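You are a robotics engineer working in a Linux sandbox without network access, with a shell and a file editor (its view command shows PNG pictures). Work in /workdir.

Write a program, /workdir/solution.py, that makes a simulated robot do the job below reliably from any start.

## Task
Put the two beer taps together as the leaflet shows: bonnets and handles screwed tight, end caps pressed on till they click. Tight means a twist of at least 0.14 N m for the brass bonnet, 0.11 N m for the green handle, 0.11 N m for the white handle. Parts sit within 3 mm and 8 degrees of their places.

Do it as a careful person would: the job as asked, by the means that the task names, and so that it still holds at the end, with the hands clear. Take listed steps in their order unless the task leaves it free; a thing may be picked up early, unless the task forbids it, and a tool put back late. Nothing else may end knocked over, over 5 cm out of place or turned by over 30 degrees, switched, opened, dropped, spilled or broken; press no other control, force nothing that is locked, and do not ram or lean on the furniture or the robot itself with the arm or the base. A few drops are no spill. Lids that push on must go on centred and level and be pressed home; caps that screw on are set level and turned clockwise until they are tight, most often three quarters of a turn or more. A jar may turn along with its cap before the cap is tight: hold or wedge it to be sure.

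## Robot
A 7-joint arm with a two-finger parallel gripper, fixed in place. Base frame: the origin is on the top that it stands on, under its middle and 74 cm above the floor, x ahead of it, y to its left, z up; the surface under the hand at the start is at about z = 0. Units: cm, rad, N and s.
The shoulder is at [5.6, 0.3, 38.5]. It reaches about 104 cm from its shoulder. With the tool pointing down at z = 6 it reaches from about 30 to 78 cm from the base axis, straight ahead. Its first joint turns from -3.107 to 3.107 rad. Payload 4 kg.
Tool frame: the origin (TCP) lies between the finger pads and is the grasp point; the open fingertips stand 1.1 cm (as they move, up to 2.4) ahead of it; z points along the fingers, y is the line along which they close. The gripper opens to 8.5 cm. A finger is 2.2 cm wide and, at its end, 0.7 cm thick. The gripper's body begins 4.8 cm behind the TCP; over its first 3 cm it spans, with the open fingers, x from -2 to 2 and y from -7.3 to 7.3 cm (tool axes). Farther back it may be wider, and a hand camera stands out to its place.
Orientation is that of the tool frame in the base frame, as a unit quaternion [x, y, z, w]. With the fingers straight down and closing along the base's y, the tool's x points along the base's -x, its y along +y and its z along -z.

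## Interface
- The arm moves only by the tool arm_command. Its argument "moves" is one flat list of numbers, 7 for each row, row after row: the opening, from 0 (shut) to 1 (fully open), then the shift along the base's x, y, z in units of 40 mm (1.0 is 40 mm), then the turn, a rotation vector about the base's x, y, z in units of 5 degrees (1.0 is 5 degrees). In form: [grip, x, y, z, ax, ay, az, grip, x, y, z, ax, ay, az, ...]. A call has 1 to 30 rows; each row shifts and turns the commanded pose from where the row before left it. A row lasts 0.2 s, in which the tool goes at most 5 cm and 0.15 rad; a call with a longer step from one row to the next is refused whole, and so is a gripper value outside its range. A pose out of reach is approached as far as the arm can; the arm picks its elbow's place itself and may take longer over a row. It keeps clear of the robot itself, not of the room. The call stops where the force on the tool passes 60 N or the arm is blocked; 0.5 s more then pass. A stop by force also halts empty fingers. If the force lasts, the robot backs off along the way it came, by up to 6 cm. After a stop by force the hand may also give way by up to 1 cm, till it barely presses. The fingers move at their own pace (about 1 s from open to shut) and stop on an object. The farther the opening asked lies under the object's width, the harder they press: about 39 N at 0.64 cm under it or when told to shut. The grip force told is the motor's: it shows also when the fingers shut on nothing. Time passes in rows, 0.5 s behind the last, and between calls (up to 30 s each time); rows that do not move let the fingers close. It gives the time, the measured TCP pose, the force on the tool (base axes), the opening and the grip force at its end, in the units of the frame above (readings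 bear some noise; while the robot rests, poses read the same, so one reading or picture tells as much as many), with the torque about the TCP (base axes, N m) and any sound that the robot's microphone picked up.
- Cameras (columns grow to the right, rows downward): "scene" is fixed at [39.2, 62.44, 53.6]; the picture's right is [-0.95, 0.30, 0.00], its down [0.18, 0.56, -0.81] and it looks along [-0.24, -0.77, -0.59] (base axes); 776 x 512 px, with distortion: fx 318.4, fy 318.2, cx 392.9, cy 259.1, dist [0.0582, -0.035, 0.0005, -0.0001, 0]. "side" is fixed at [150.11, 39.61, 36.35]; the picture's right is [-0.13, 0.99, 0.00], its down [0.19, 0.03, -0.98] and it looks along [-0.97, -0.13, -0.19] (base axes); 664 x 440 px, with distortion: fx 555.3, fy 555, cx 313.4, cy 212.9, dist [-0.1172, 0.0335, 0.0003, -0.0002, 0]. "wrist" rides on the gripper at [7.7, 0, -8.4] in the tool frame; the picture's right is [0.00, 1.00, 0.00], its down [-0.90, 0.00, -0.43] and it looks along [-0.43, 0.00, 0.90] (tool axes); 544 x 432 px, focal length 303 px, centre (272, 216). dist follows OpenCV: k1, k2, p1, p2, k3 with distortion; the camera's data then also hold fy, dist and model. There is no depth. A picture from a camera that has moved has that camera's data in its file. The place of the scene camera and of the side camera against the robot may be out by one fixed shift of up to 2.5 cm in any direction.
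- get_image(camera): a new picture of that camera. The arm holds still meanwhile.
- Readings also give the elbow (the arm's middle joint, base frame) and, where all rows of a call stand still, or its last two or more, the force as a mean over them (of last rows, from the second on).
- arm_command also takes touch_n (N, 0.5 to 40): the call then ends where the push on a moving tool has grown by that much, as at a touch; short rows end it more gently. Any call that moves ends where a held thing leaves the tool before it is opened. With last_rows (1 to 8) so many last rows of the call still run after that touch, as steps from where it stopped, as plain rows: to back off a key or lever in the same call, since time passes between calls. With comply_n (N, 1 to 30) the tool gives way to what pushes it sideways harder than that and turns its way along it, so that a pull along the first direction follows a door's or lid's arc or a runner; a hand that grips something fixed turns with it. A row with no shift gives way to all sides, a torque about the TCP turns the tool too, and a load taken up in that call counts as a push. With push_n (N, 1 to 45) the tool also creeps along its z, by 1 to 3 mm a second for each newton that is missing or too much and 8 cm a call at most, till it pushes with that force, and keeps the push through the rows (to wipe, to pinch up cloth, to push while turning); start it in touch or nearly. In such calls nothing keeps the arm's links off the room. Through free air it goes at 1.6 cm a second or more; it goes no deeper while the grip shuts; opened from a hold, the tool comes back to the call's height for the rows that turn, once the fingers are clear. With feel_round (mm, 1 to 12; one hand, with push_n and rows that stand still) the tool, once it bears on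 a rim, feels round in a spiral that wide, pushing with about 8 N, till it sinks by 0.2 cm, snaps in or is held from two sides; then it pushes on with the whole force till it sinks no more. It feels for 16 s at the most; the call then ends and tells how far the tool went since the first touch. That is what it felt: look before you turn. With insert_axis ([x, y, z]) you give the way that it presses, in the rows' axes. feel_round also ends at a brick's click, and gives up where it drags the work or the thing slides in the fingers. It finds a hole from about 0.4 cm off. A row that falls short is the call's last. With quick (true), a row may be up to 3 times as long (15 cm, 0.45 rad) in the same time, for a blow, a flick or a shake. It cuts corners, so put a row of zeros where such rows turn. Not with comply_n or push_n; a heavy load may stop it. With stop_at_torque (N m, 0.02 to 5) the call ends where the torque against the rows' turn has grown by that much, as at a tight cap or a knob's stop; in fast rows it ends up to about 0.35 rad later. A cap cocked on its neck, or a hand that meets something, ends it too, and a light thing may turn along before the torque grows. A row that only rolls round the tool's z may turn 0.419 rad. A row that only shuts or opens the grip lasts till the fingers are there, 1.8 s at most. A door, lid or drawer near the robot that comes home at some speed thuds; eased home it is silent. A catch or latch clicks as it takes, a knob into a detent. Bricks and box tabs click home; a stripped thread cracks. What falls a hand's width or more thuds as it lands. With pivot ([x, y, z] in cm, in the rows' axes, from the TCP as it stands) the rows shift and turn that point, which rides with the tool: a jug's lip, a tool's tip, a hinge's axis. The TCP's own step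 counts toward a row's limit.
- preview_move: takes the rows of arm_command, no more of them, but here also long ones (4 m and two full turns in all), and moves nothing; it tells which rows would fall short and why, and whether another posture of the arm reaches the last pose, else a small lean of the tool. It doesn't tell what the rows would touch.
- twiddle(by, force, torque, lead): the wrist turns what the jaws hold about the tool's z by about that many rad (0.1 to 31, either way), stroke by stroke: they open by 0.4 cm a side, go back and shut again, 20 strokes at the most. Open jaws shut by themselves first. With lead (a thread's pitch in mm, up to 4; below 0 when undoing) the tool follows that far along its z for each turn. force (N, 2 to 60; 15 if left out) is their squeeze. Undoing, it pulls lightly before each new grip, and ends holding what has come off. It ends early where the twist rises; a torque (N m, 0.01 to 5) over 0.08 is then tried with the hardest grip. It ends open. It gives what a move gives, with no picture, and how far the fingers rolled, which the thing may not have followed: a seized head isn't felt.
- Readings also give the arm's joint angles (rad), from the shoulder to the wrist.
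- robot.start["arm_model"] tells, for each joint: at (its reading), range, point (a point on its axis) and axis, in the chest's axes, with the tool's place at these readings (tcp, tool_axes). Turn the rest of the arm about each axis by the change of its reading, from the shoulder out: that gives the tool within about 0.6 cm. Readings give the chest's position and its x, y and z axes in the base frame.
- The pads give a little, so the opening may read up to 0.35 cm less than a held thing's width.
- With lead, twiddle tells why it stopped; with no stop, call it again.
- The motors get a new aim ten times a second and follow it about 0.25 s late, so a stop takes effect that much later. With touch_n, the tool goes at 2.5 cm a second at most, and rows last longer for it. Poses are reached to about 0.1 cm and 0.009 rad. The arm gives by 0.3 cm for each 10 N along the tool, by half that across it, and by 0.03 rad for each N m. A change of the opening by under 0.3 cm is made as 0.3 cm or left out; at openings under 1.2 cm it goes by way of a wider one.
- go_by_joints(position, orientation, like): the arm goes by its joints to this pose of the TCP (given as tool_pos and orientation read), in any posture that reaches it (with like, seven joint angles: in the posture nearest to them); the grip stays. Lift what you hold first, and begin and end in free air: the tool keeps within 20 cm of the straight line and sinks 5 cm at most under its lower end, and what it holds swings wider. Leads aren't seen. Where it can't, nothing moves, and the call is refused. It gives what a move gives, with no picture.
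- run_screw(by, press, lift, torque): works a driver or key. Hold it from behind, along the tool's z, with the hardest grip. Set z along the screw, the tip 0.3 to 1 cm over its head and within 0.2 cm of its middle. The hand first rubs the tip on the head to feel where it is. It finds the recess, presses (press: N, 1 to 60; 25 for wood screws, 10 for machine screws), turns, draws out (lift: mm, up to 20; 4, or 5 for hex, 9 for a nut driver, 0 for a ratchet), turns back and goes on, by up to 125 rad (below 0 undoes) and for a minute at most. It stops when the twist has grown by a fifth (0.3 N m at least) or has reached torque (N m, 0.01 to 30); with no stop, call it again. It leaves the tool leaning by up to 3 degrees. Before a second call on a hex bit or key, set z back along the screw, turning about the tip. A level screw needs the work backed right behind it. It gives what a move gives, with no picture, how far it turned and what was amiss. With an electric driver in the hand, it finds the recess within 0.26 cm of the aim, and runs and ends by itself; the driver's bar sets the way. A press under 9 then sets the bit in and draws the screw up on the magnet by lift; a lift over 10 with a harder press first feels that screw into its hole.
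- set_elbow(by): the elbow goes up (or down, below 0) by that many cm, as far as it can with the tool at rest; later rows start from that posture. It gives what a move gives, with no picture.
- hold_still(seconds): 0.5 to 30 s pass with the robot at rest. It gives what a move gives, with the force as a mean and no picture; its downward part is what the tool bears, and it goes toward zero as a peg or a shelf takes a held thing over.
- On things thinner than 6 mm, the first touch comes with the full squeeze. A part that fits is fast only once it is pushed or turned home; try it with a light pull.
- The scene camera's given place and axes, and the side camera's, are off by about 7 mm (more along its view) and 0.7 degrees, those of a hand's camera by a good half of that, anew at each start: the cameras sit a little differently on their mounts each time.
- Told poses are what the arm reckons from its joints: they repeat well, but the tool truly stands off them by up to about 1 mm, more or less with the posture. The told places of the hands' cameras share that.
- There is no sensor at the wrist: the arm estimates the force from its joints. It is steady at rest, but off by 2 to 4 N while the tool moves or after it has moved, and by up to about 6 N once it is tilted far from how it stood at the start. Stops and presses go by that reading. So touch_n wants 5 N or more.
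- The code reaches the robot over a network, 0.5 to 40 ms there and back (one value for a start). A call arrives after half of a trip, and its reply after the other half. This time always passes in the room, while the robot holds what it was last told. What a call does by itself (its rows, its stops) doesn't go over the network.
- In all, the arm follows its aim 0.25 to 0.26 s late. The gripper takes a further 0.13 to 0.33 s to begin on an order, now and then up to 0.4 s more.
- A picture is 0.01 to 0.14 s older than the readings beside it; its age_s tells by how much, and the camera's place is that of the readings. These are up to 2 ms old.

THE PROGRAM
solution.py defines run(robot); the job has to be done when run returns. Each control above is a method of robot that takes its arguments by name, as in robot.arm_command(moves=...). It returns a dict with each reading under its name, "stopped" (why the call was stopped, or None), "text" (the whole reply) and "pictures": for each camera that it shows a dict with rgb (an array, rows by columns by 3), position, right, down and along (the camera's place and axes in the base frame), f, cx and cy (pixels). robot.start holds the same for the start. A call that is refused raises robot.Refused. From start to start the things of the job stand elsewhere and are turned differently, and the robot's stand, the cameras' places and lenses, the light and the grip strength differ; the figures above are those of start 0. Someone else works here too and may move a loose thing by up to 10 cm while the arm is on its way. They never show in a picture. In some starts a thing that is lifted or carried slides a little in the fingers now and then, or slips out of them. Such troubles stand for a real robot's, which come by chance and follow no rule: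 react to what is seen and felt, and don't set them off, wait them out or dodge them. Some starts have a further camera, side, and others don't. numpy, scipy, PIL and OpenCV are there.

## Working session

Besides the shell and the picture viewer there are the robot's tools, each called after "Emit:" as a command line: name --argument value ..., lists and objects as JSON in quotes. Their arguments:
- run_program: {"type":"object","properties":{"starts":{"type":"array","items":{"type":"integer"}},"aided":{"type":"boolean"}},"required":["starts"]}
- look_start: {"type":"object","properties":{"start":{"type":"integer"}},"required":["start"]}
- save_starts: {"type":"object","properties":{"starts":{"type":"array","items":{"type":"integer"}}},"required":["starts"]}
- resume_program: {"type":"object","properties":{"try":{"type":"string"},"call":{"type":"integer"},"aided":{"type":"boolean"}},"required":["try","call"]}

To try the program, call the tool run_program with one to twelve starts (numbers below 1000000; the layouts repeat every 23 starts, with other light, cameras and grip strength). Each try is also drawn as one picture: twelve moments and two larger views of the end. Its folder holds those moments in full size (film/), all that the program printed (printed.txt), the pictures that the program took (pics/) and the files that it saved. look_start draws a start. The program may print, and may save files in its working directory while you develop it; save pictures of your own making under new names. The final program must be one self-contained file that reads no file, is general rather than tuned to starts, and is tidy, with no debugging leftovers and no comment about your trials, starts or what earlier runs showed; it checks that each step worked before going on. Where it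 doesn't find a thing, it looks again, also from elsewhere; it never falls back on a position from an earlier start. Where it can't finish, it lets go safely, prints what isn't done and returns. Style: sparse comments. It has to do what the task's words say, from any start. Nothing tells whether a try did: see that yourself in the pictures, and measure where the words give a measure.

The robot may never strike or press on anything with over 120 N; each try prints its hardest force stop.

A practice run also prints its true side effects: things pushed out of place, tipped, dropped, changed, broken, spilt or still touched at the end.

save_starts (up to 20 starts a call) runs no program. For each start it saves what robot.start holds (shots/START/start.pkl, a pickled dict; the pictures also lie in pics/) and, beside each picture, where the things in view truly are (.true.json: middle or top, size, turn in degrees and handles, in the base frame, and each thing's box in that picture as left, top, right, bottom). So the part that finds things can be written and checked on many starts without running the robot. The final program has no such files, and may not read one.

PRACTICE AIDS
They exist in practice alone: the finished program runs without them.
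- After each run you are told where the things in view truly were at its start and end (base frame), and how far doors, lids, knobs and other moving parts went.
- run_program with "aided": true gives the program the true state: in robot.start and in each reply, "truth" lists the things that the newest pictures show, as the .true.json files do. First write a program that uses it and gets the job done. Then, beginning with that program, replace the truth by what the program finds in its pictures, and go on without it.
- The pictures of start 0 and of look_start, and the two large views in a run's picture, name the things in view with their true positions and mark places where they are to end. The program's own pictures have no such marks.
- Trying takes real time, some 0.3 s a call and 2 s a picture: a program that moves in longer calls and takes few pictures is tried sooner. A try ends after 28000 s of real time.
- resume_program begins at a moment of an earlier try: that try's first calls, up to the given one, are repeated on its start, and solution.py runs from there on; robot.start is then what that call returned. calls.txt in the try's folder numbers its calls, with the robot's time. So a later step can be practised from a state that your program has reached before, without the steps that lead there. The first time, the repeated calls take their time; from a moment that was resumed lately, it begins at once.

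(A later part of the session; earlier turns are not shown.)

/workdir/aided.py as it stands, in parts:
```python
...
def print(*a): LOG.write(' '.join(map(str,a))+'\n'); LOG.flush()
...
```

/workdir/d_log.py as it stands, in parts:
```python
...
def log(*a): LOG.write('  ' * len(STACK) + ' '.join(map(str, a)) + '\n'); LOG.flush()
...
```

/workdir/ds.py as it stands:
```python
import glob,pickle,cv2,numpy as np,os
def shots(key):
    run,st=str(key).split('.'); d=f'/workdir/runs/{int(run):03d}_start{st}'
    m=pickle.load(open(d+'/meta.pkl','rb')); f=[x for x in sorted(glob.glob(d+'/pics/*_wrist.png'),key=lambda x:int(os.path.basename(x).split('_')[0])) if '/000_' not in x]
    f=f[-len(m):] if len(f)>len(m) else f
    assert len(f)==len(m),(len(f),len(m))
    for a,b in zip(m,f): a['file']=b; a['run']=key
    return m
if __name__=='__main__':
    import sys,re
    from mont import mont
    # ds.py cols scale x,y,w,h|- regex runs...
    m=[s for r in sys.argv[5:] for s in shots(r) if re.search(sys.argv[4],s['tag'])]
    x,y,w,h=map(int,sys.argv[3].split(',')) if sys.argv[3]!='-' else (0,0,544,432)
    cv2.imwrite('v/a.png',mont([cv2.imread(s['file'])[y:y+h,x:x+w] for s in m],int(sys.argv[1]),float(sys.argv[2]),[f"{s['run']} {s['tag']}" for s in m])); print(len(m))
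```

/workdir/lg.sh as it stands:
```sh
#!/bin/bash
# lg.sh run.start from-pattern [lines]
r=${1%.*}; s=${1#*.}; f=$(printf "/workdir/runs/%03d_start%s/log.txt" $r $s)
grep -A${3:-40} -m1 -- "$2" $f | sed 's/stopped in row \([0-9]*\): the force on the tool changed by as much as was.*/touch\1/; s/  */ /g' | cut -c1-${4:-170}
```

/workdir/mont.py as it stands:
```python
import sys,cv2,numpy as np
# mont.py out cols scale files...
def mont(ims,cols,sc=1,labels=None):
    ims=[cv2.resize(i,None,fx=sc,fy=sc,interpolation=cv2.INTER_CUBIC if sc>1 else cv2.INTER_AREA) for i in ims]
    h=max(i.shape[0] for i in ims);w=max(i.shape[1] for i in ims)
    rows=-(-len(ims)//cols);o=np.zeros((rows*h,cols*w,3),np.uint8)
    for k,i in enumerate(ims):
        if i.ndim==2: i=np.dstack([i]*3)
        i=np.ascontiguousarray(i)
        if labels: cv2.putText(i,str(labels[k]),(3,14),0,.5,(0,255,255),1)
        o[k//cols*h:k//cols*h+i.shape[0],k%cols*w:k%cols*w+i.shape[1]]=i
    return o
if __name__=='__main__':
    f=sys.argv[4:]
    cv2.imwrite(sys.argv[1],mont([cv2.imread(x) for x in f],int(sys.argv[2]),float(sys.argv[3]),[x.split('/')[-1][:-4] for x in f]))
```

```bash
cd /workdir && cat > rs.sh <<'E'
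#!/bin/bash
# condensed recovery log
r=${1%.*}; s=${1#*.}; f=$(printf "/workdir/runs/%03d_start%s/log.txt" $r $s)
grep "^==\|WHERE\|RESULT\|!!\|find_shape\|best_grasp\|set_aside\|slipped\|Traceback\|Error" $f | sed 's/  */ /g; s/TRUE \[[^]]*\] y[-0-9.]* \(t[0-9]*\) rel.*/\1/; s/cpu.*//; s/best_grasp -> (\[[^]]*\]/bg/; s/find_shape -> (\[[^]]*\]/fs/; s/WHERE \[.\[[^]]*\]/@/; s/board \[[^]]*\]//; s/ yaw [-0-9.]*.\]//; s/ call [0-9]*//' | tr '\n' ';' | sed 's/==/\n==/g' | cut -c1-${2:-700}
E
chmod +x rs.sh; ./rs.sh 34.7 | tail -n +4; echo; ./rs.sh 34.9 | tail -n +4
```

```text
== first seal; bg (196.28 0)) t0;WHERE []; fs [-0.97 0.26 0.02] -0.15) ; fs [-0. -0. 1.] 0.67) ; fs [0.23 0.58 0.78] 0.20) ; fs [ 0.87 -0.5 0. ] 0.15) ; fs [-0.67 0.64 0.38] 0.22) ; fs [-0. -0. -1.] 0.64) ; fs [-0.6 -0.73 0.33] 0.19) ; fs [-0.13 0.13 0.98] 0.23) ; !! inspect Trouble the arm was stopped on its way (out of reach) t0; !! search Trouble the arm was stopped on its way (out of reach) t0; WHERE [];!! fetch Trouble the arm was stopped on its way (out of reach) t0;RESULT FAIL first seal the arm was stopped on its way (out of reach) [];
== second seal; bg (198.23 0)) t0;@ tower [19.45 -4.44 2.8 ]  tilt 0 yaw 58.0', '[63. 25.5 1.4] tower [21.43 -2.02 1.4 ] board [-5.35 -1.42 1.4 ] tilt 0; fs [-0.99 0.02 -0.1 ] -0.20) ; fs [-0. -0. 1.] 0.66) ; @ tower [19.45 -4.44 2.8 ]  tilt 0 yaw 58.0', '[63. 25.5 1.4] tower [21.43 -2.02 1.4 ] board [-5.35 -1.42 1.4 ] tilt 0; bg (144.07 0)) t0; !! take Slipped the fingers missed it t0; !! pick Slipped the fingers missed it t0;!! fetch Slipped the fingers missed it t0;slipped again; fs [-0. -0. 1.] 0.91) ; bg (144.01 0)) t0; !! take Slipped the fingers missed it t0; !! pick Slipped the fingers missed it t0;!! fetch Slipped the fingers missed it t0;slipped again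; fs [-0. -0. 1.] 1.01) ; bg (1
== first friction ring; bg (200.05 -4)) t0;@ tower [17.64 1.34 1.4 ]  tilt 0; fs [-0.62 -0.38 0.69] -0.21) ; fs [0. 0. 1.] 0.98) ; @ tower [17.64 1.34 1.4 ]  tilt 0; bg (205.80 0)) t0;RESULT ok first friction ring t0;
== second friction ring; bg (201.61 -13)) ;WHERE []; fs [-0.07 -0.03 1. ] -0.20) ; !! sweep Trouble the arm was stopped on its way (out of reach) ; !! search Trouble the arm was stopped on its way (out of reach) ; WHERE [];!! fetch Trouble the arm was stopped on its way (out of reach) ;RESULT FAIL second friction ring the arm was stopped on its way (out of reach) [];
== first bonnet; bg (222.21 0)) ;WHERE []; fs [0. 0. 1.] 0.76) ; bg (206.57 0)) ;RESULT ok first bonnet ;
== second bonnet; bg (224.68 0)) ;WHERE []; fs [-1. -0.02 0. ] -0.35) ; fs [0. 0. 1.] 0.80) ; WHERE []; bg (192.09 0)) ;RESULT ok second bonnet ;
== first collar; bg (200.73 0)) ; !! take Slipped the fingers could not get round the first collar ; !! pick Slipped the fingers could not get round the first collar ;!! fetch Slipped the fingers could not get round the first collar ;RESULT FAIL first collar the fingers could not get round the first collar [];
== second collar; bg (202.57 0)) ;WHERE []; fs [-0.98 0.19 -0.02] -0.26) ; fs [-0. -0. 1.] 0.49) ; WHERE []; bg (210.55 0)) ;RESULT ok second collar ;
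== green handle; bg (215.27 0)) ;WHERE []; fs [-0.19 -0.5 0.84] -0.27) ; fs [ 0.45 -0.88 0.14] -0.01) ; fs [-0.39 0.26 -0.88] -0.09) ; fs [-0.71 0.71 0. ] -0.19) ; fs [ 0.14 0.66 -0.74] -0.15) ; fs [ 0.6 -0.8 0.02] -0.01) ; fs [ 0.31 -0.44 -0.84] -0.16) ; fs [-0.4 0.46 -0.79] -0.18) ; fs [ 0.71 -0.71 0.02] 0.02) ; !! search Trouble the green handle is nowhere to be seen ; WHERE [];!! fetch Trouble the green handle is nowhere to be seen ;RESULT FAIL green handle the green handle is nowhere to be seen [];
== white handle; bg (213.63 0)) ;WHERE []; fs [ 0.73 -0.68 0.04] -0.18) ; fs [-0.69 0.72 0.07] 0.56) ; WHERE []; best_grasp -> (None None) ; !! turn_over Trouble the white handle lies where the hand cannot get at it ;!! fetch Trouble the white handle lies where the hand cannot get at it ;RESULT FAIL white handle the white handle lies where the hand cannot get at it [];
== orange cap; bg (204.09 0)) ;WHERE []; fs [0.39 0.19 0.9 ] -0.24) ; fs [0. 0. 1.] 0.66) ; WHERE []; bg (250.01 0)) ;RESULT ok orange cap ;
== blue cap; bg (205.44 -8)) ;WHERE []; fs [-0.64 -0.75 -0.2 ] -0.13) ; fs [ 0.71 -0.7 0.07] 0.59) ; WHERE []; bg (315.40 -45 35.00)) ; set_aside -> None ; fs [0. 0. 1.] 0.67) ; bg (148.84 0)) ;RESULT ok blue cap ;

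== first seal; bg (196.41 0)) t0;@ tower [18.27 -1.28 1.4 ]  tilt 0; fs [0.71 0.71 0.02] -0.22) ; fs [0. 0. 1.] 0.95) ; @ tower [18.27 -1.28 1.4 ]  tilt 0; bg (157.32 0)) t0;RESULT ok first seal t0;
== second seal; bg (198.42 0)) t0;@ tower [ -7.7 25.53 -73.1 ]  tilt 90 yaw -99.0', '[63.4 27.7 1.4] tower [22.96 0.15 1.4 ] board [-3.7 -0.28 1.4 ] tilt 0; fs [-0.98 0.17 -0.01] -0.16) ; fs [-0. -0. 1.] 0.65) ; @ tower [ -7.7 25.53 -73.1 ]  tilt 90 yaw -99.0', '[63.4 27.7 1.4] tower [22.96 0.15 1.4 ] board [-3.7 -0.28 1.4 ] tilt 0; bg (160.73 0)) t0; !! take Slipped the fingers missed it t0; !! pick Slipped the fingers missed it t0;!! fetch Slipped the fingers missed it t0;slipped again; fs [0. 0. 1.] 0.76) ; bg (160.84 0)) t0; !! take Slipped the fingers missed it t0; !! pick Slipped the fingers missed it t0;!! fetch Slipped the fingers missed it t0;slipped again; fs [0. 0. 1.] 0.73) ; bg 
== first friction ring; bg (200.19 -4)) t0;@ tower [22.21 -2.51 1.4 ]  tilt 0; fs [-1. -0.02 -0.01] -0.21) ; fs [-0. -0. 1.] 0.99) ; @ tower [22.21 -2.51 1.4 ]  tilt 0; bg (173.42 0)) t0;RESULT ok first friction ring t0;
== second friction ring; bg (201.75 -13)) t90;@ tower [19.02 0.3 1.4 ]  tilt 0; fs [-0.98 -0.13 -0.14] -0.08) ; fs [0. 0. 1.] 0.89) ; @ tower [19.02 0.3 1.4 ]  tilt 0; bg (128.90 0)) t0;RESULT ok second friction ring t0;
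== first bonnet; bg (222.35 0)) t0;@ tower [21.57 1.16 2.4 ]  tilt 0; fs [0. 0. 1.] 0.80) ; bg (190.92 0)) t0;RESULT ok first bonnet t0;
== second bonnet; bg (224.81 0)) t0;@ tower [20.96 0.27 2.4 ]  tilt 0; fs [-0.99 -0.03 -0.14] -0.35) ; fs [0. 0. 1.] 0.82) ; @ tower [20.96 0.27 2.4 ]  tilt 0; bg (159.94 0)) t0;RESULT ok second bonnet t0;
== first collar; bg (200.89 0)) t0;@ tower [20.03 6.01 1.9 ]  tilt 90; fs [-0.93 -0.25 -0.28] -0.24) ; fs [-0.33 -0.94 0.03] 0.38) ; @ tower [20.03 6.01 1.9 ]  tilt 90; bg (250.99 -5 -5)) t90; set_aside -> None t90; fs [-0.32 0.95 0. ] 0.28) ; fs [-0.29 0.96 0. ] 0.34) ; @ tower [-27.02 2.73 1.9 ]  tilt 90; bg (107.00 -55 35.00)) t90; set_aside -> None t90; fs [-0.14 0.97 0.19] -0.30) ; fs [ 0.37 -0.93 -0.03] 0.27) ; fs [ 0.92 0.34 -0.17] -0.06) ; fs [0.54 0.84 0. ] 0.09) ; fs [ 0.7 -0.68 -0.22] 0.11) ; fs [-0.37 0.93 0.05] 0.24) ; fs [-0.31 -0.02 0.95] -0.11) ; fs [-0.16 -0.2 0.97] -0.42) ; fs [ 0.69 -0.68 -0.22] 0.09) ; !! search Trouble the first collar is nowhere to be seen t0; @ tower [
== second collar; bg (202.64 0)) t0;@ tower [-28.42 0.51 1.9 ]  tilt 90 yaw 22.0', '[64.9 31.1 1.7] tower [26.61 0.81 1.7 ] board [-0.03 1. 1.7 ] tilt 0; fs [-1. 0.07 -0.02] -0.26) ; fs [-0. -0. -1.] 0.71) ; @ tower [-28.42 0.51 1.9 ]  tilt 90 yaw 22.0', '[64.9 31.1 1.7] tower [26.61 0.81 1.7 ] board [-0.03 1. 1.7 ] tilt 0; bg (207.87 0)) t0;RESULT ok second collar t0;
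== green handle; bg (215.35 0)) t0;@ tower [27.25 3.27 5.1 ]  tilt 0; fs [ 0.16 0.41 -0.9 ] -0.27) ; fs [-0. -0. 1.] 0.63) ; @ tower [27.25 3.27 5.1 ]  tilt 0; bg (210.05 0)) t0;RESULT ok green handle t0;
== white handle; bg (213.79 0)) t0;@ tower [28.41 3.69 2.4 ]  tilt 84; fs [ 0.9 -0.44 0.05] -0.31) ; fs [0.49 0.87 0.09] 0.57) ; @ tower [28.41 3.69 2.4 ]  tilt 84; bg (240.38 -35 -35)) t84; set_aside -> None t109; fs [-0.79 -0.51 -0.33] 0.64) ; bg (212.91 -5 -5)) t109; set_aside -> None t84; fs [-0.29 0.95 0.12] 0.57) ; bg (106.73 -55 28.35)) t84; !! set_aside Trouble the arm was stopped on its way (stopped in row 5: the arm was blocked (forearm on something outside); the commanded pose is now the measured one) t89; !! turn_over Trouble the arm was stopped on its way (stopped in row 5: the arm was blocked (forearm on something outside); the commanded pose is now the measured one) t89;!! fet
== orange cap; bg (204.20 0)) t0;@ tower [16.86 0.09 1.9 ]  tilt 0; fs [ 0.19 -0.42 0.88] -0.30) ; fs [0. 0. 1.] 0.64) ; @ tower [16.86 0.09 1.9 ]  tilt 0; bg (202.62 0)) t0;RESULT ok orange cap t0;
== blue cap; bg (205.53 -8)) t0;@ tower [28.01 -3.67 2.3 ]  tilt 15; fs [-0.84 -0.54 -0.02] -0.28) ; fs [-0.16 0.2 0.97] 0.55) ; @ tower [28.01 -3.67 2.3 ]  tilt 15; bg (100.00 5 5)) t15; set_aside -> None t48; fs [0.73 0.06 0.68] 0.38) ; bg (184.99 5 -42.27)) t48; !! take Slipped the fingers could not get round the blue cap t43; !! turn_over Slipped the fingers could not get round the blue cap t43;!! fetch Slipped the fingers could not get round the blue cap t43;slipped again; fs [0.68 0.05 0.73] 0.38) ; bg (184.00 5 -38.00)) t44; !! take Slipped the fingers could not get round the blue cap t42; !! turn_over Slipped the fingers could not get round the blue cap t42;!! fetch Slipped the finge
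```

```bash
cd /workdir && ./lg.sh 34.9 "== second seal" 60 150 | grep -A14 -m1 "bg\|best_grasp -> (\[63" | tail -0; ./lg.sh 34.9 "== second seal" 60 170 | grep -A9 -m1 "best_grasp -> (\[63"; echo; grep -B3 "OUT OF REACH" runs/034_start7/log.txt | sed 's/  */ /g' | cut -c1-190; echo; ./lg.sh 34.9 "== first collar" 100 190 | grep -A22 "107.00 -55" | grep -v "fit_plates\|in_place"; echo;  ./lg.sh 34.9 "== white handle" 100 190 | grep -A9 "106.73 -55"
```

```text
 best_grasp -> ([63.45 27.69 8.37] (160.73 0)) TRUE [63.4, 27.7, 1.4] y54.0 t0 rel [ 0.12 0.05 14.36] j[ 1. -0.2]
 fit_shape -> ([63.4 27.66 0.94] 1.70) cpu 0.0
 #237 arm {'touch_n': 10} [63.62 27.6 4.06] F [-1.6, -0.7, 1.6] gap 3.23 
 #238 arm {'touch_n': 10} [63.67 27.64 3.49] F [-1.3, -1.0, 2.3] gap 3.23 
 #239 arm {'touch_n': 10} [63.39 27.63 3.33] F [-0.3, -1.8, 2.9] gap 3.23 
 !! take Slipped the fingers missed it TRUE [63.4, 27.7, 1.4] y53.0 t0 rel [0.01 0.03 2.02] j[ 1.2 -0.3]
 !! pick Slipped the fingers missed it TRUE [63.4, 27.7, 1.4] y53.0 t0 rel [0.01 0.03 2.02] j[ 1.2 -0.3]
!! fetch Slipped the fingers missed it TRUE [63.4, 27.7, 1.4] y53.0 t0 rel [0.01 0.03 2.02] j[ 1.2 -0.3]
slipped again
 find_shape -> ([63.45 27.82 1.05] [0. 0. 1.] 0.76) cpu 5.3

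 find_shape -> ([63.97 21.91 1.26] [-0.13 0.13 0.98] 0.23) cpu 5.3
 inspect -> None TRUE [63.4, 22.4, 2.8] y58.0 t0 rel [-1.85 0.28 13.43] j[0.9 0.1]
 take_posture -> None TRUE [63.4, 22.4, 2.8] y58.0 t0 rel [ 6.36 -40.64 36.6 ] j[ 0.2 -0.1]
 #252 arm {} [57.18 0.78 27.21] F [0.9, -1.4, -1.6] gap 8.51 OUT OF REACH
--
 WHERE []
!! fetch Trouble the arm was stopped on its way (out of reach) TRUE [63.4, 22.4, 2.8] y58.0 t0 rel [-11.58 20.14 23.71] j[ 1.3 -0.6]
RESULT FAIL first seal the arm was stopped on its way (out of reach) []
 #254 arm {'touch_n': 15} [57.19 0.73 27.88] F [0.8, -1.9, -1.9] gap 8.51 OUT OF REACH
--
WHERE []
 find_shape -> ([78.21 28.59 0.41] [-0.07 -0.03 1. ] -0.20) cpu 5.3
 inspect -> None 
 #547 arm {} [66.65 27.4 35.85] F [-0.9, -1.4, -0.3] gap 8.51 OUT OF REACH
--
RESULT FAIL second friction ring the arm was stopped on its way (out of reach) []
 #549 arm {'touch_n': 15} [66.64 27.4 35.86] F [-1.1, -1.5, -0.3] gap 8.51 
let_go -> None 
 #550 arm {} [66.68 27.3 36.37] F [-1.3, -1.1, 0.9] gap 8.51 OUT OF REACH

 best_grasp -> ([32.38 -8.47 6.56] (107.00 -55 35.00)) TRUE [33.6, -12.5, 1.9] y20.0 t90 rel [ 0.56 0.13 13.94] j[0.5 0.3]
 #642 arm {'touch_n': 10} [ 32.95 -11.37 4.31] F [-0.4, -0.1, 0.5] gap 3.28 
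 #643 arm {'touch_n': 10} [ 32.91 -11.39 3.72] F [-0.1, -0.8, 1.2] gap 3.28 
 #644 arm {'touch_n': 10} [ 33.37 -11.6 3.42] F [-0.9, -1.1, 0.7] gap 3.28 
 take -> None TRUE [33.6, -12.4, 1.9] y17.0 t90 rel [-0.75 0.02 1.55] j[1.6 0.8]
 #648 arm {'touch_n': 6} [ 34.25 -13.88 3.62] F [-0.2, 0.5, 1.4] gap 1.89 touch13
 set_aside -> None TRUE [34.7, -14.9, 1.9] y22.0 t90 rel [ 2.22 -0.09 6.28] j[1. 0.5]
 turn_over -> None TRUE [34.7, -14.9, 1.9] y22.0 t90 rel [ 2.22 -0.09 6.28] j[1. 0.5]
 find_shape -> ([ 33.94 -13.92 1.75] [-0.14 0.97 0.19] -0.30) cpu 5.0
 inspect -> None TRUE [34.7, -14.9, 1.9] y22.0 t90 rel [ 0.62 -2.54 13.91] j[0.5 0.3]
 sweep -> (view view view view view view) TRUE [67.0, 25.4, 1.7] y45.0 t0 rel [-9.28 22.86 32.8 ] j[ 0.6 -0.1]
 new_things -> (([ 34.57 -14.1 1. ] 0.21) ([ 35.32 -16.35 1. ] 0.09) ([58.82 10.65 3.35] 0.05) ([66.07 15.15 0. ] 0.05)) cpu 0.5
 find_shape -> ([ 34.43 -14.2 1.93] [ 0.37 -0.93 -0.03] 0.27) cpu 4.9
 inspect -> None TRUE [34.7, -14.9, 1.9] y22.0 t90 rel [ 0.47 -0.8 14. ] j[0.5 0.4]
 find_shape -> ([ 33.38 -15.29 2.33] [ 0.92 0.34 -0.17] -0.06) cpu 5.1
 inspect -> None TRUE [34.7, -14.9, 1.9] y22.0 t90 rel [ 0.06 1.57 14.03] j[0.5 0.4]
 find_shape -> ([57.77 11. 3.15] [0.54 0.84 0. ] 0.09) cpu 4.9
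 inspect -> None TRUE [67.0, 25.4, 1.7] y45.0 t0 rel [-11.94 -11.09 24.69] j[0.7 0.3]
 find_shape -> ([66.99 16.3 1.21] [ 0.7 -0.68 -0.22] 0.11) cpu 5.1

 best_grasp -> ([28.51 -7.96 6.56] (106.73 -55 28.35)) TRUE [30.2, -13.7, 2.4] y1.0 t84 rel [ 3.58 1.19 12.82] j[0.4 0.1]
 #1079 arm {'touch_n': 10} [ 29.28 -11.03 4.22] F [-0.2, 1.4, 1.6] gap 4.28 
 #1080 arm {'touch_n': 10} [ 29.26 -11.03 3.62] F [-0.3, 0.2, 2.3] gap 4.28 
 #1081 arm {'touch_n': 10} [ 29.57 -11.03 3.31] F [-0.5, -0.9, 2.1] gap 4.28 
 take -> None TRUE [30.3, -13.7, 2.4] y3.0 t84 rel [0.85 0.03 2.78] j[1.6 0.7]
 #1084 arm {} [30.81 -9.95 14.17] F [-0.8, -1.2, 0.4] gap 2.88 stopped in row 5: the arm was blocked (forearm on something outside); 
 !! set_aside Trouble the arm was stopped on its way (stopped in row 5: the arm was blocked (forearm on something outside); the commanded pose is now the measured one) TRUE [31.5, -12.7, 13.
 !! turn_over Trouble the arm was stopped on its way (stopped in row 5: the arm was blocked (forearm on something outside); the commanded pose is now the measured one) TRUE [31.5, -12.7, 13.
!! fetch Trouble the arm was stopped on its way (stopped in row 5: the arm was blocked (forearm on something outside); the commanded pose is now the measured one) TRUE [31.5, -12.7, 13.5] y1
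RESULT FAIL white handle the arm was stopped on its way (stopped in row 5: the arm was blocked (forearm on something outside); the commanded pose is now the measured one) ['[ 31.5 -12.7 13.5
```

```bash
cd /workdir && python3 - <<'E'
from ds import shots
from mont import mont
import cv2
m=[s for s in shots('34.9') if 'second seal' in s['tag'] and ('pick' in s['tag'] or 'inspect' in s['tag'])][7:11]
m2=[s for s in shots('34.7') if 'second seal' in s['tag'] and ('pick' in s['tag'] or 'inspect' in s['tag'])][7:11]
cv2.imwrite('v/a.png',mont([cv2.imread(s['file'])[90:380,110:430] for s in m+m2],4,1,[s['tag'] for s in m+m2]))
E
```

```text
(no output)
```

View /workdir/v/a.png

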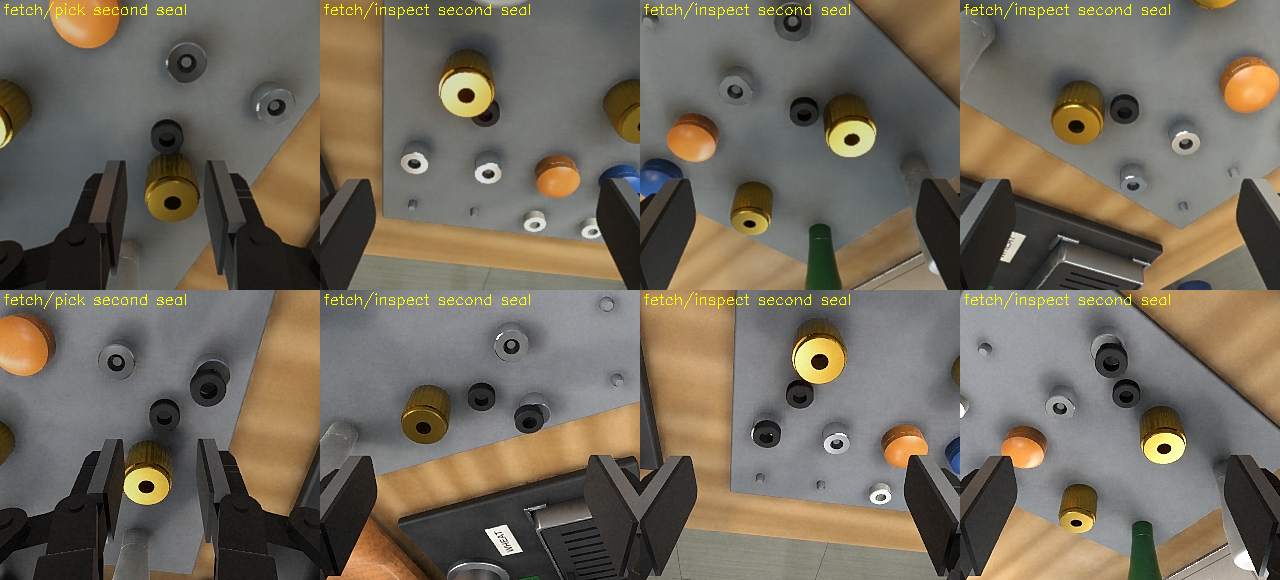

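```bash
cd /workdir && ./lg.sh 34.7 "== second seal" 70 170 | grep -A7 "best_grasp -> (\[6[23]" | head -30; python3 - <<'E'
from ds import shots
for r in ('34.7','34.9'):
    for s in shots(r):
        if 'second seal' in s['tag'] and 'pick' in s['tag'] and s['truth']: print(r,s['call'],s['pos'],[(t['name'][:6],t['centre']) for t in s['truth'] if 'bonnet' in t['name'] or 'seal' in t['name']][:4])
E
```

```text
 best_grasp -> ([63.1 25.5 8.5] (144.07 0)) TRUE [63.4, 22.4, 2.8] y58.0 t0 rel [ 2.61 -0.9 12.67] j[ 0.9 -0.2]
 fit_shape -> ([63.01 25.34 1.28] 1.74) cpu 0.0
 #343 arm {'touch_n': 10} [63.05 25.32 4.5 ] F [-0.5, -0.4, -0.8] gap 3.19 
 #344 arm {'touch_n': 10} [63.08 25.25 3.85] F [-1.2, -0.1, -1.0] gap 3.19 
 #345 arm {'touch_n': 10} [62.95 25.37 3.64] F [-1.7, -1.0, -1.0] gap 3.19 
 !! take Slipped the fingers missed it TRUE [62.9, 25.4, 1.4] y54.0 t0 rel [-0.06 0.02 2.26] j[ 1.2 -0.3]
 !! pick Slipped the fingers missed it TRUE [62.9, 25.4, 1.4] y54.0 t0 rel [-0.06 0.02 2.26] j[ 1.2 -0.3]
!! fetch Slipped the fingers missed it TRUE [62.9, 25.4, 1.4] y54.0 t0 rel [-0.06 0.02 2.26] j[ 1.2 -0.3]
--
 best_grasp -> ([63. 25.39 8.37] (144.01 0)) TRUE [63.4, 22.4, 2.8] y58.0 t0 rel [ 3.04 -0.47 12.57] j[ 0.9 -0.2]
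 fit_shape -> ([63.02 25.38 1.13] 1.77) cpu 0.0
 #364 arm {'touch_n': 10} [63.04 25.52 4.48] F [-1.3, -0.7, -0.1] gap 3.23 
 #365 arm {'touch_n': 10} [63.1 25.56 3.87] F [-1.3, -0.5, -0.7] gap 3.23 
 #366 arm {'touch_n': 10} [63.01 25.26 3.57] F [-1.1, -0.4, -0.8] gap 3.23 
 !! take Slipped the fingers missed it TRUE [62.9, 25.4, 1.4] y54.0 t0 rel [-0.17 -0.02 2.19] j[ 1.2 -0.3]
 !! pick Slipped the fingers missed it TRUE [62.9, 25.4, 1.4] y54.0 t0 rel [-0.17 -0.02 2.19] j[ 1.2 -0.3]
!! fetch Slipped the fingers missed it TRUE [62.9, 25.4, 1.4] y54.0 t0 rel [-0.17 -0.02 2.19] j[ 1.2 -0.3]
--
 best_grasp -> ([62.93 25.37 8.37] (144.02 0)) TRUE [63.4, 22.4, 2.8] y58.0 t0 rel [ 2.95 -0.59 12.61] j[ 0.9 -0.1]
 fit_shape -> ([63. 25.49 1.01] 1.63) cpu 0.0
 #385 arm {'touch_n': 10} [63.1 25.5 4.35] F [-0.7, -1.1, -0.7] gap 3.15 
 #386 arm {'touch_n': 10} [63.13 25.59 3.77] F [-1.0, -0.6, 0.2] gap 3.15 
 #387 arm {'touch_n': 10} [62.94 25.4 3.43] F [-1.1, -1.2, -0.4] gap 3.15 
 !! take Slipped the fingers missed it TRUE [63.0, 25.5, 1.4] y53.0 t0 rel [ 0.07 -0.05 2.07] j[ 1.2 -0.2]
 !! pick Slipped the fingers missed it TRUE [63.0, 25.5, 1.4] y53.0 t0 rel [ 0.07 -0.05 2.07] j[ 1.2 -0.2]
!! fetch Slipped the fingers missed it TRUE [63.0, 25.5, 1.4] y53.0 t0 rel [ 0.07 -0.05 2.07] j[ 1.2 -0.2]
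--
 best_grasp -> ([62.98 25.45 8.37] (144.06 0)) TRUE [63.4, 22.4, 2.8] y58.0 t0 rel [ 2.92 -0.65 12.57] j[ 0.9 -0. ]
 fit_shape -> ([63.05 25.43 1.13] 1.81) cpu 0.0
 #406 arm {'touch_n': 10} [63.21 25.54 4.32] F [-0.7, -1.1, -0.2] gap 3.23 
34.7 288 [71.05 21.34  8.41] [('rubber', [63.4, 22.4, 2.8]), ('rubber', [71.1, 21.6, 1.4]), ('brass ', [60.8, 28.3, 2.4]), ('brass ', [67.9, 35.4, 2.4])]
34.7 342 [63.15 25.42  8.52] [('rubber', [63.4, 22.4, 2.8]), ('rubber', [63.0, 25.5, 1.4]), ('brass ', [60.8, 28.3, 2.4]), ('brass ', [67.9, 35.4, 2.4])]
34.7 363 [63.06 25.54  8.45] [('rubber', [63.4, 22.4, 2.8]), ('rubber', [62.9, 25.4, 1.4]), ('brass ', [60.8, 28.3, 2.4]), ('brass ', [67.9, 35.4, 2.4])]
34.7 384 [63.13 25.52  8.45] [('rubber', [63.4, 22.4, 2.8]), ('rubber', [62.9, 25.4, 1.4]), ('brass ', [60.8, 28.3, 2.4]), ('brass ', [67.9, 35.4, 2.4])]
34.7 405 [63.12 25.63  8.3 ] [('rubber', [63.4, 22.4, 2.8]), ('rubber', [63.0, 25.5, 1.4]), ('brass ', [60.8, 28.3, 2.4]), ('brass ', [67.9, 35.4, 2.4])]
34.9 182 [71.27 21.83  8.33] [('rubber', [25.3, 16.2, -73.1]), ('rubber', [71.1, 21.6, 1.4]), ('brass ', [60.8, 28.3, 2.4]), ('brass ', [67.9, 35.4, 2.4])]
34.9 236 [63.74 27.74  8.17] [('rubber', [25.3, 16.2, -73.1]), ('rubber', [63.4, 27.7, 1.4]), ('brass ', [60.8, 28.3, 2.4]), ('brass ', [67.9, 35.4, 2.4])]
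34.9 259 [63.41 27.81  8.17] [('rubber', [25.3, 16.2, -73.1]), ('rubber', [63.4, 27.7, 1.4]), ('brass ', [60.8, 28.3, 2.4]), ('brass ', [67.9, 35.4, 2.4])]
34.9 282 [63.47 27.84  8.17] [('rubber', [25.3, 16.2, -73.1]), ('rubber', [63.5, 27.8, 1.4]), ('brass ', [60.8, 28.3, 2.4]), ('brass ', [67.9, 35.4, 2.4])]
```

```bash
cd /workdir && for f in runs/02[678]_*/log.txt; do for k in first second; do grep -A14 "== $k seal" $f | grep -A9 "carry ->" | grep -m1 -o "gap [0-9.]*" | cut -c5-; done; done | tr '\n' ' '; echo; for f in runs/02[678]_*/log.txt; do grep -A30 "== first seal" $f | grep -A19 "carry ->" | grep -o "gap [0-9.]*" | cut -c5- | tr '\n' ' '; echo; done | head -14
```

```text
1.71 1.77 1.75 1.73 1.76 1.76 1.77 1.77 1.76 1.76 1.77 1.77 1.76 1.76 1.77 1.79 1.77 1.77 1.77 1.77 1.76 1.76 1.76 1.76 1.75 1.75 
1.71 1.71 1.23 1.77 1.77 
1.75 1.75 1.25 1.73 1.73 1.73 
1.76 1.76 1.76 1.24 1.76 1.76 
1.77 1.77 1.24 1.77 1.77 1.77 
1.76 1.76 1.76 1.24 1.76 1.76 1.76 
1.77 1.77 1.16 1.77 1.77 1.77 
1.76 1.76 0.79 1.28 1.76 1.76 
1.77 1.77 1.17 1.79 1.79 
1.77 1.77 1.16 1.77 1.77 
1.77 1.77 1.15 1.77 1.77 

1.76 1.76 1.16 1.76 1.76 1.76 
1.76 1.76 1.76 1.76 1.76 1.76 1.15 
1.75 1.75 1.75 1.75 1.75 1.75 1.16 
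```

```bash
cd /workdir && cat > solution.py <<'E'
def run(robot):
    def show(o):
        print(o['tool_pos'], o['contact_force'], o['finger_gap'], o['grasp_force'], o['stopped'], o['joint angles'], o['elbow'])
    show(robot.start)
    show(robot.arm_command(moves=[1.08/8.5,0,0,0,0,0,0]))
    robot.get_image(camera='wrist')
    show(robot.hold_still(seconds=1))
    show(robot.arm_command(moves=[3.2/8.5,0,0,0,0,0,0]))
    show(robot.arm_command(moves=[3.2/8.5,0,0,1,0,0,0]*5))
    o=robot.set_elbow(by=20); show(o); print(o['text'][-400:])
    o=robot.set_elbow(by=20); show(o); print(o['text'][-400:])
    show(robot.arm_command(moves=[3.2/8.5,0,0,0,0,0,0]))
E
```

```text
(no output)
```

Emit:
resume_program --try "runs/034_start9" --call 239

```text
start 9: the program ran to its end; ended at 414 s after 8 calls; force stops 0; side effects: tap seal1 on the floor; picture: runs/035_start9/film.png
truly, at the start (base frame, cm): tap tower middle [50.8, 8.5, 11.2], turned 56.0 degrees; drip pan middle [34.9, -13.5, 2.1], turned 57.0 degrees; drip grid middle [24.4, -6.7, 3.1], turned 57.0 degrees; rubber seal middle [67.5, 18.1, 1.4], turned 45.0 degrees; friction ring middle [74.6, 25.1, 1.4], turned 45.0 degrees; steel collar middle [63.6, 21.9, 1.7], turned 45.0 degrees; rubber seal middle [71.1, 21.6, 1.4], turned 45.0 degrees; friction ring middle [78.1, 28.7, 1.4], turned 45.0 degrees; steel collar middle [67.2, 25.5, 1.7], turned 45.0 degrees; brass bonnet middle [60.8, 28.3, 2.4], turned 45.0 degrees; green handle middle [62.9, 40.3, 5.1], turned 45.0 degrees; orange end cap middle [70.7, 29.0, 1.9], turned 45.0 degrees; brass bonnet middle [67.9, 35.4, 2.4], turned 45.0 degrees; white handle middle [55.8, 33.3, 5.1], turned 45.0 degrees; blue end cap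 middle [74.2, 32.6, 1.9], turned 45.0 degrees; drip tray board middle [29.4, -10.0, 1.1], turned 57.0 degrees
truly, at the end (base frame, cm): tap tower middle [50.8, 8.5, 11.2], turned 56.0 degrees; drip pan middle [55.7, 5.2, 2.3], turned 56.0 degrees; drip grid middle [55.6, 5.2, 3.8], turned 56.0 degrees; rubber seal middle [25.3, 16.2, -73.1], turned -99.0 degrees; friction ring middle [74.6, 25.1, 1.4], turned 45.0 degrees; steel collar middle [63.6, 21.9, 1.7], turned 45.0 degrees; rubber seal middle [63.4, 27.7, 1.4], turned 53.0 degrees; friction ring middle [78.1, 28.6, 1.4], turned 45.0 degrees; steel collar middle [67.2, 25.5, 1.7], turned 45.0 degrees; brass bonnet middle [60.8, 28.3, 2.4], turned 45.0 degrees; green handle middle [62.9, 40.3, 5.1], turned 45.0 degrees; orange end cap middle [70.7, 29.0, 1.9], turned 45.0 degrees; brass bonnet middle [67.9, 35.4, 2.4], turned 45.0 degrees; white handle middle [55.8, 33.2, 5.1], turned 45.0 degrees; blue end cap middle [74.2, 32.5, 1.9], turned 45.0 degrees; tap parts board middle [65.7, 30.4, 1.1], turned 45.0 degrees
[63.38, 27.65, 3.33] [-0.3, -1.8, 2.9] 3.23 0.2 None [0.316, 1.223, -0.319, 1.044, 0.386, 0.927, -0.998] [43.69, 11.79, 53.02]
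[63.4, 27.74, 3.45] [-0.7, -1.3, 4.2] 1.41 11.3 None [0.316, 1.223, -0.319, 1.044, 0.384, 0.927, -0.998] [43.69, 11.7, 53.02]
[63.4, 27.74, 3.45] [-0.7, -1.3, 4.2] 1.41 11.3 None [0.316, 1.223, -0.319, 1.042, 0.384, 0.927, -0.998] [43.69, 11.7, 53.02]
[63.35, 27.59, 3.34] [-1.2, -2.5, 3.3] 3.15 0.1 None [0.314, 1.223, -0.319, 1.047, 0.384, 0.923, -0.998] [43.69, 11.7, 53.02]
[63.28, 27.61, 23.33] [0.3, 0.3, -0.6] 3.15 0.0 None [0.304, 0.96, -0.374, 0.939, 0.319, 1.292, -0.948] [38.9, 9.69, 62.8]
[63.34, 27.64, 23.26] [0.4, -0.1, 0.1] 3.15 0.1 None [0.363, 0.944, -0.216, 0.939, 0.185, 1.278, -0.878] [38.0, 11.6, 63.28]
34, 27.64, 23.26]
orientation: [0.986, -0.165, 0.0, 0.002]
contact_force: [0.4, -0.1, 0.1]
moment: [-0.15, 0.14, 0.09]
finger_gap: 3.15
grasp_force: 0.1
joint angles: [0.363, 0.944, -0.216, 0.939, 0.185, 1.278, -0.878]
elbow: [38.0, 11.6, 63.28]
out of reach, approached as far as the arm can: row 1
chest position: [-0.01, 0.02, 38.48]
chest axes: [[1.0, 0.0, 0.0], [0.0, 1.0, 0.0], [0.0, 0.0, 1.0]]
[63.35, 27.63, 23.26] [0.4, -0.1, 0.1] 3.15 0.0 None [0.363, 0.944, -0.216, 0.939, 0.187, 1.278, -0.878] [38.0, 11.6, 63.28]
35, 27.63, 23.26]
orientation: [0.986, -0.165, 0.0, 0.002]
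contact_force: [0.4, -0.1, 0.1]
moment: [-0.15, 0.13, 0.08]
finger_gap: 3.15
grasp_force: 0.0
joint angles: [0.363, 0.944, -0.216, 0.939, 0.187, 1.278, -0.878]
elbow: [38.0, 11.6, 63.28]
out of reach, approached as far as the arm can: row 1
chest position: [-0.01, 0.02, 38.48]
chest axes: [[1.0, 0.0, 0.0], [0.0, 1.0, 0.0], [0.0, 0.0, 1.0]]
[63.35, 27.63, 23.25] [0.4, -0.1, 0.1] 3.15 0.2 None [0.363, 0.944, -0.216, 0.939, 0.187, 1.278, -0.878] [38.0, 11.6, 63.28]
```

```bash
cd /workdir && for k in "first seal" "first friction ring" "second friction ring"; do ./lg.sh 34.9 "RESULT ok $k" 2 150; done;  ./lg.sh 34.9 "== first seal" 60 170 | grep -A6 "157.32"; ./lg.sh 25.0 "#9[0-6]" 14 150; ls runs/035_start9/pics
```

```text
RESULT ok first seal TRUE [62.0, 22.9, 1.4] y54.0 t0 rel [ 0.15 -0.04 2.09] j[ 1.1 -0.2]
#177 arm {'touch_n': 6} [ 4.59 -46.82 2.41] F [-1.6, -0.7, 2.2] gap 1.45 
#178 arm {} [ 4.58 -46.82 2.41] F [-1.5, -0.7, 2.2] gap 5.0 HEARD thud, thud 
RESULT ok first friction ring TRUE [65.2, 25.5, 1.4] y64.0 t0 rel [-0.13 -0.02 2.03] j[ 1.3 -0.4]
#358 arm {'touch_n': 6} [ 14.43 -47.08 2.26] F [-0.9, -1.2, 1.4] gap 1.72 
#359 arm {} [ 14.42 -47.07 2.25] F [-0.9, -1.2, 1.4] gap 5.04 HEARD thud, thud 
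RESULT ok second friction ring TRUE [61.1, 24.5, 1.4] y58.0 t0 rel [-0.04 0.05 2.06] j[1.1 0. ]
#425 arm {'touch_n': 6} [ 19.58 -46.93 2.41] F [-1.2, 0.5, 2.4] gap 1.72 
#426 arm {} [ 19.58 -46.92 2.41] F [-1.2, 0.5, 2.5] gap 5.04 HEARD thud, thud 
 best_grasp -> ([62.05 23.01 8.37] (157.32 0)) TRUE [62.0, 23.0, 1.4] y56.0 t0 rel [ 0.53 0.03 14.39] j[ 1.1 -0.6]
 fit_shape -> ([61.97 22.97 0.92] 1.39) cpu 0.0
 #170 arm {'touch_n': 10} [61.85 22.73 4.3 ] F [0.5, 0.7, 3.6] gap 3.15 
 #171 arm {'touch_n': 10} [61.94 22.78 3.74] F [-0.7, 0.8, 3.1] gap 3.15 
 #172 arm {'touch_n': 10} [61.84 22.92 3.38] F [-0.7, 0.1, 3.2] gap 3.15 
 take -> None TRUE [62.0, 22.9, 1.4] y54.0 t0 rel [ 0.15 -0.04 2.09] j[ 1.1 -0.2]
 pick -> True TRUE [62.0, 22.9, 1.4] y54.0 t0 rel [ 0.15 -0.04 2.09] j[ 1.1 -0.2]
278_wrist.json
278_wrist.png
```

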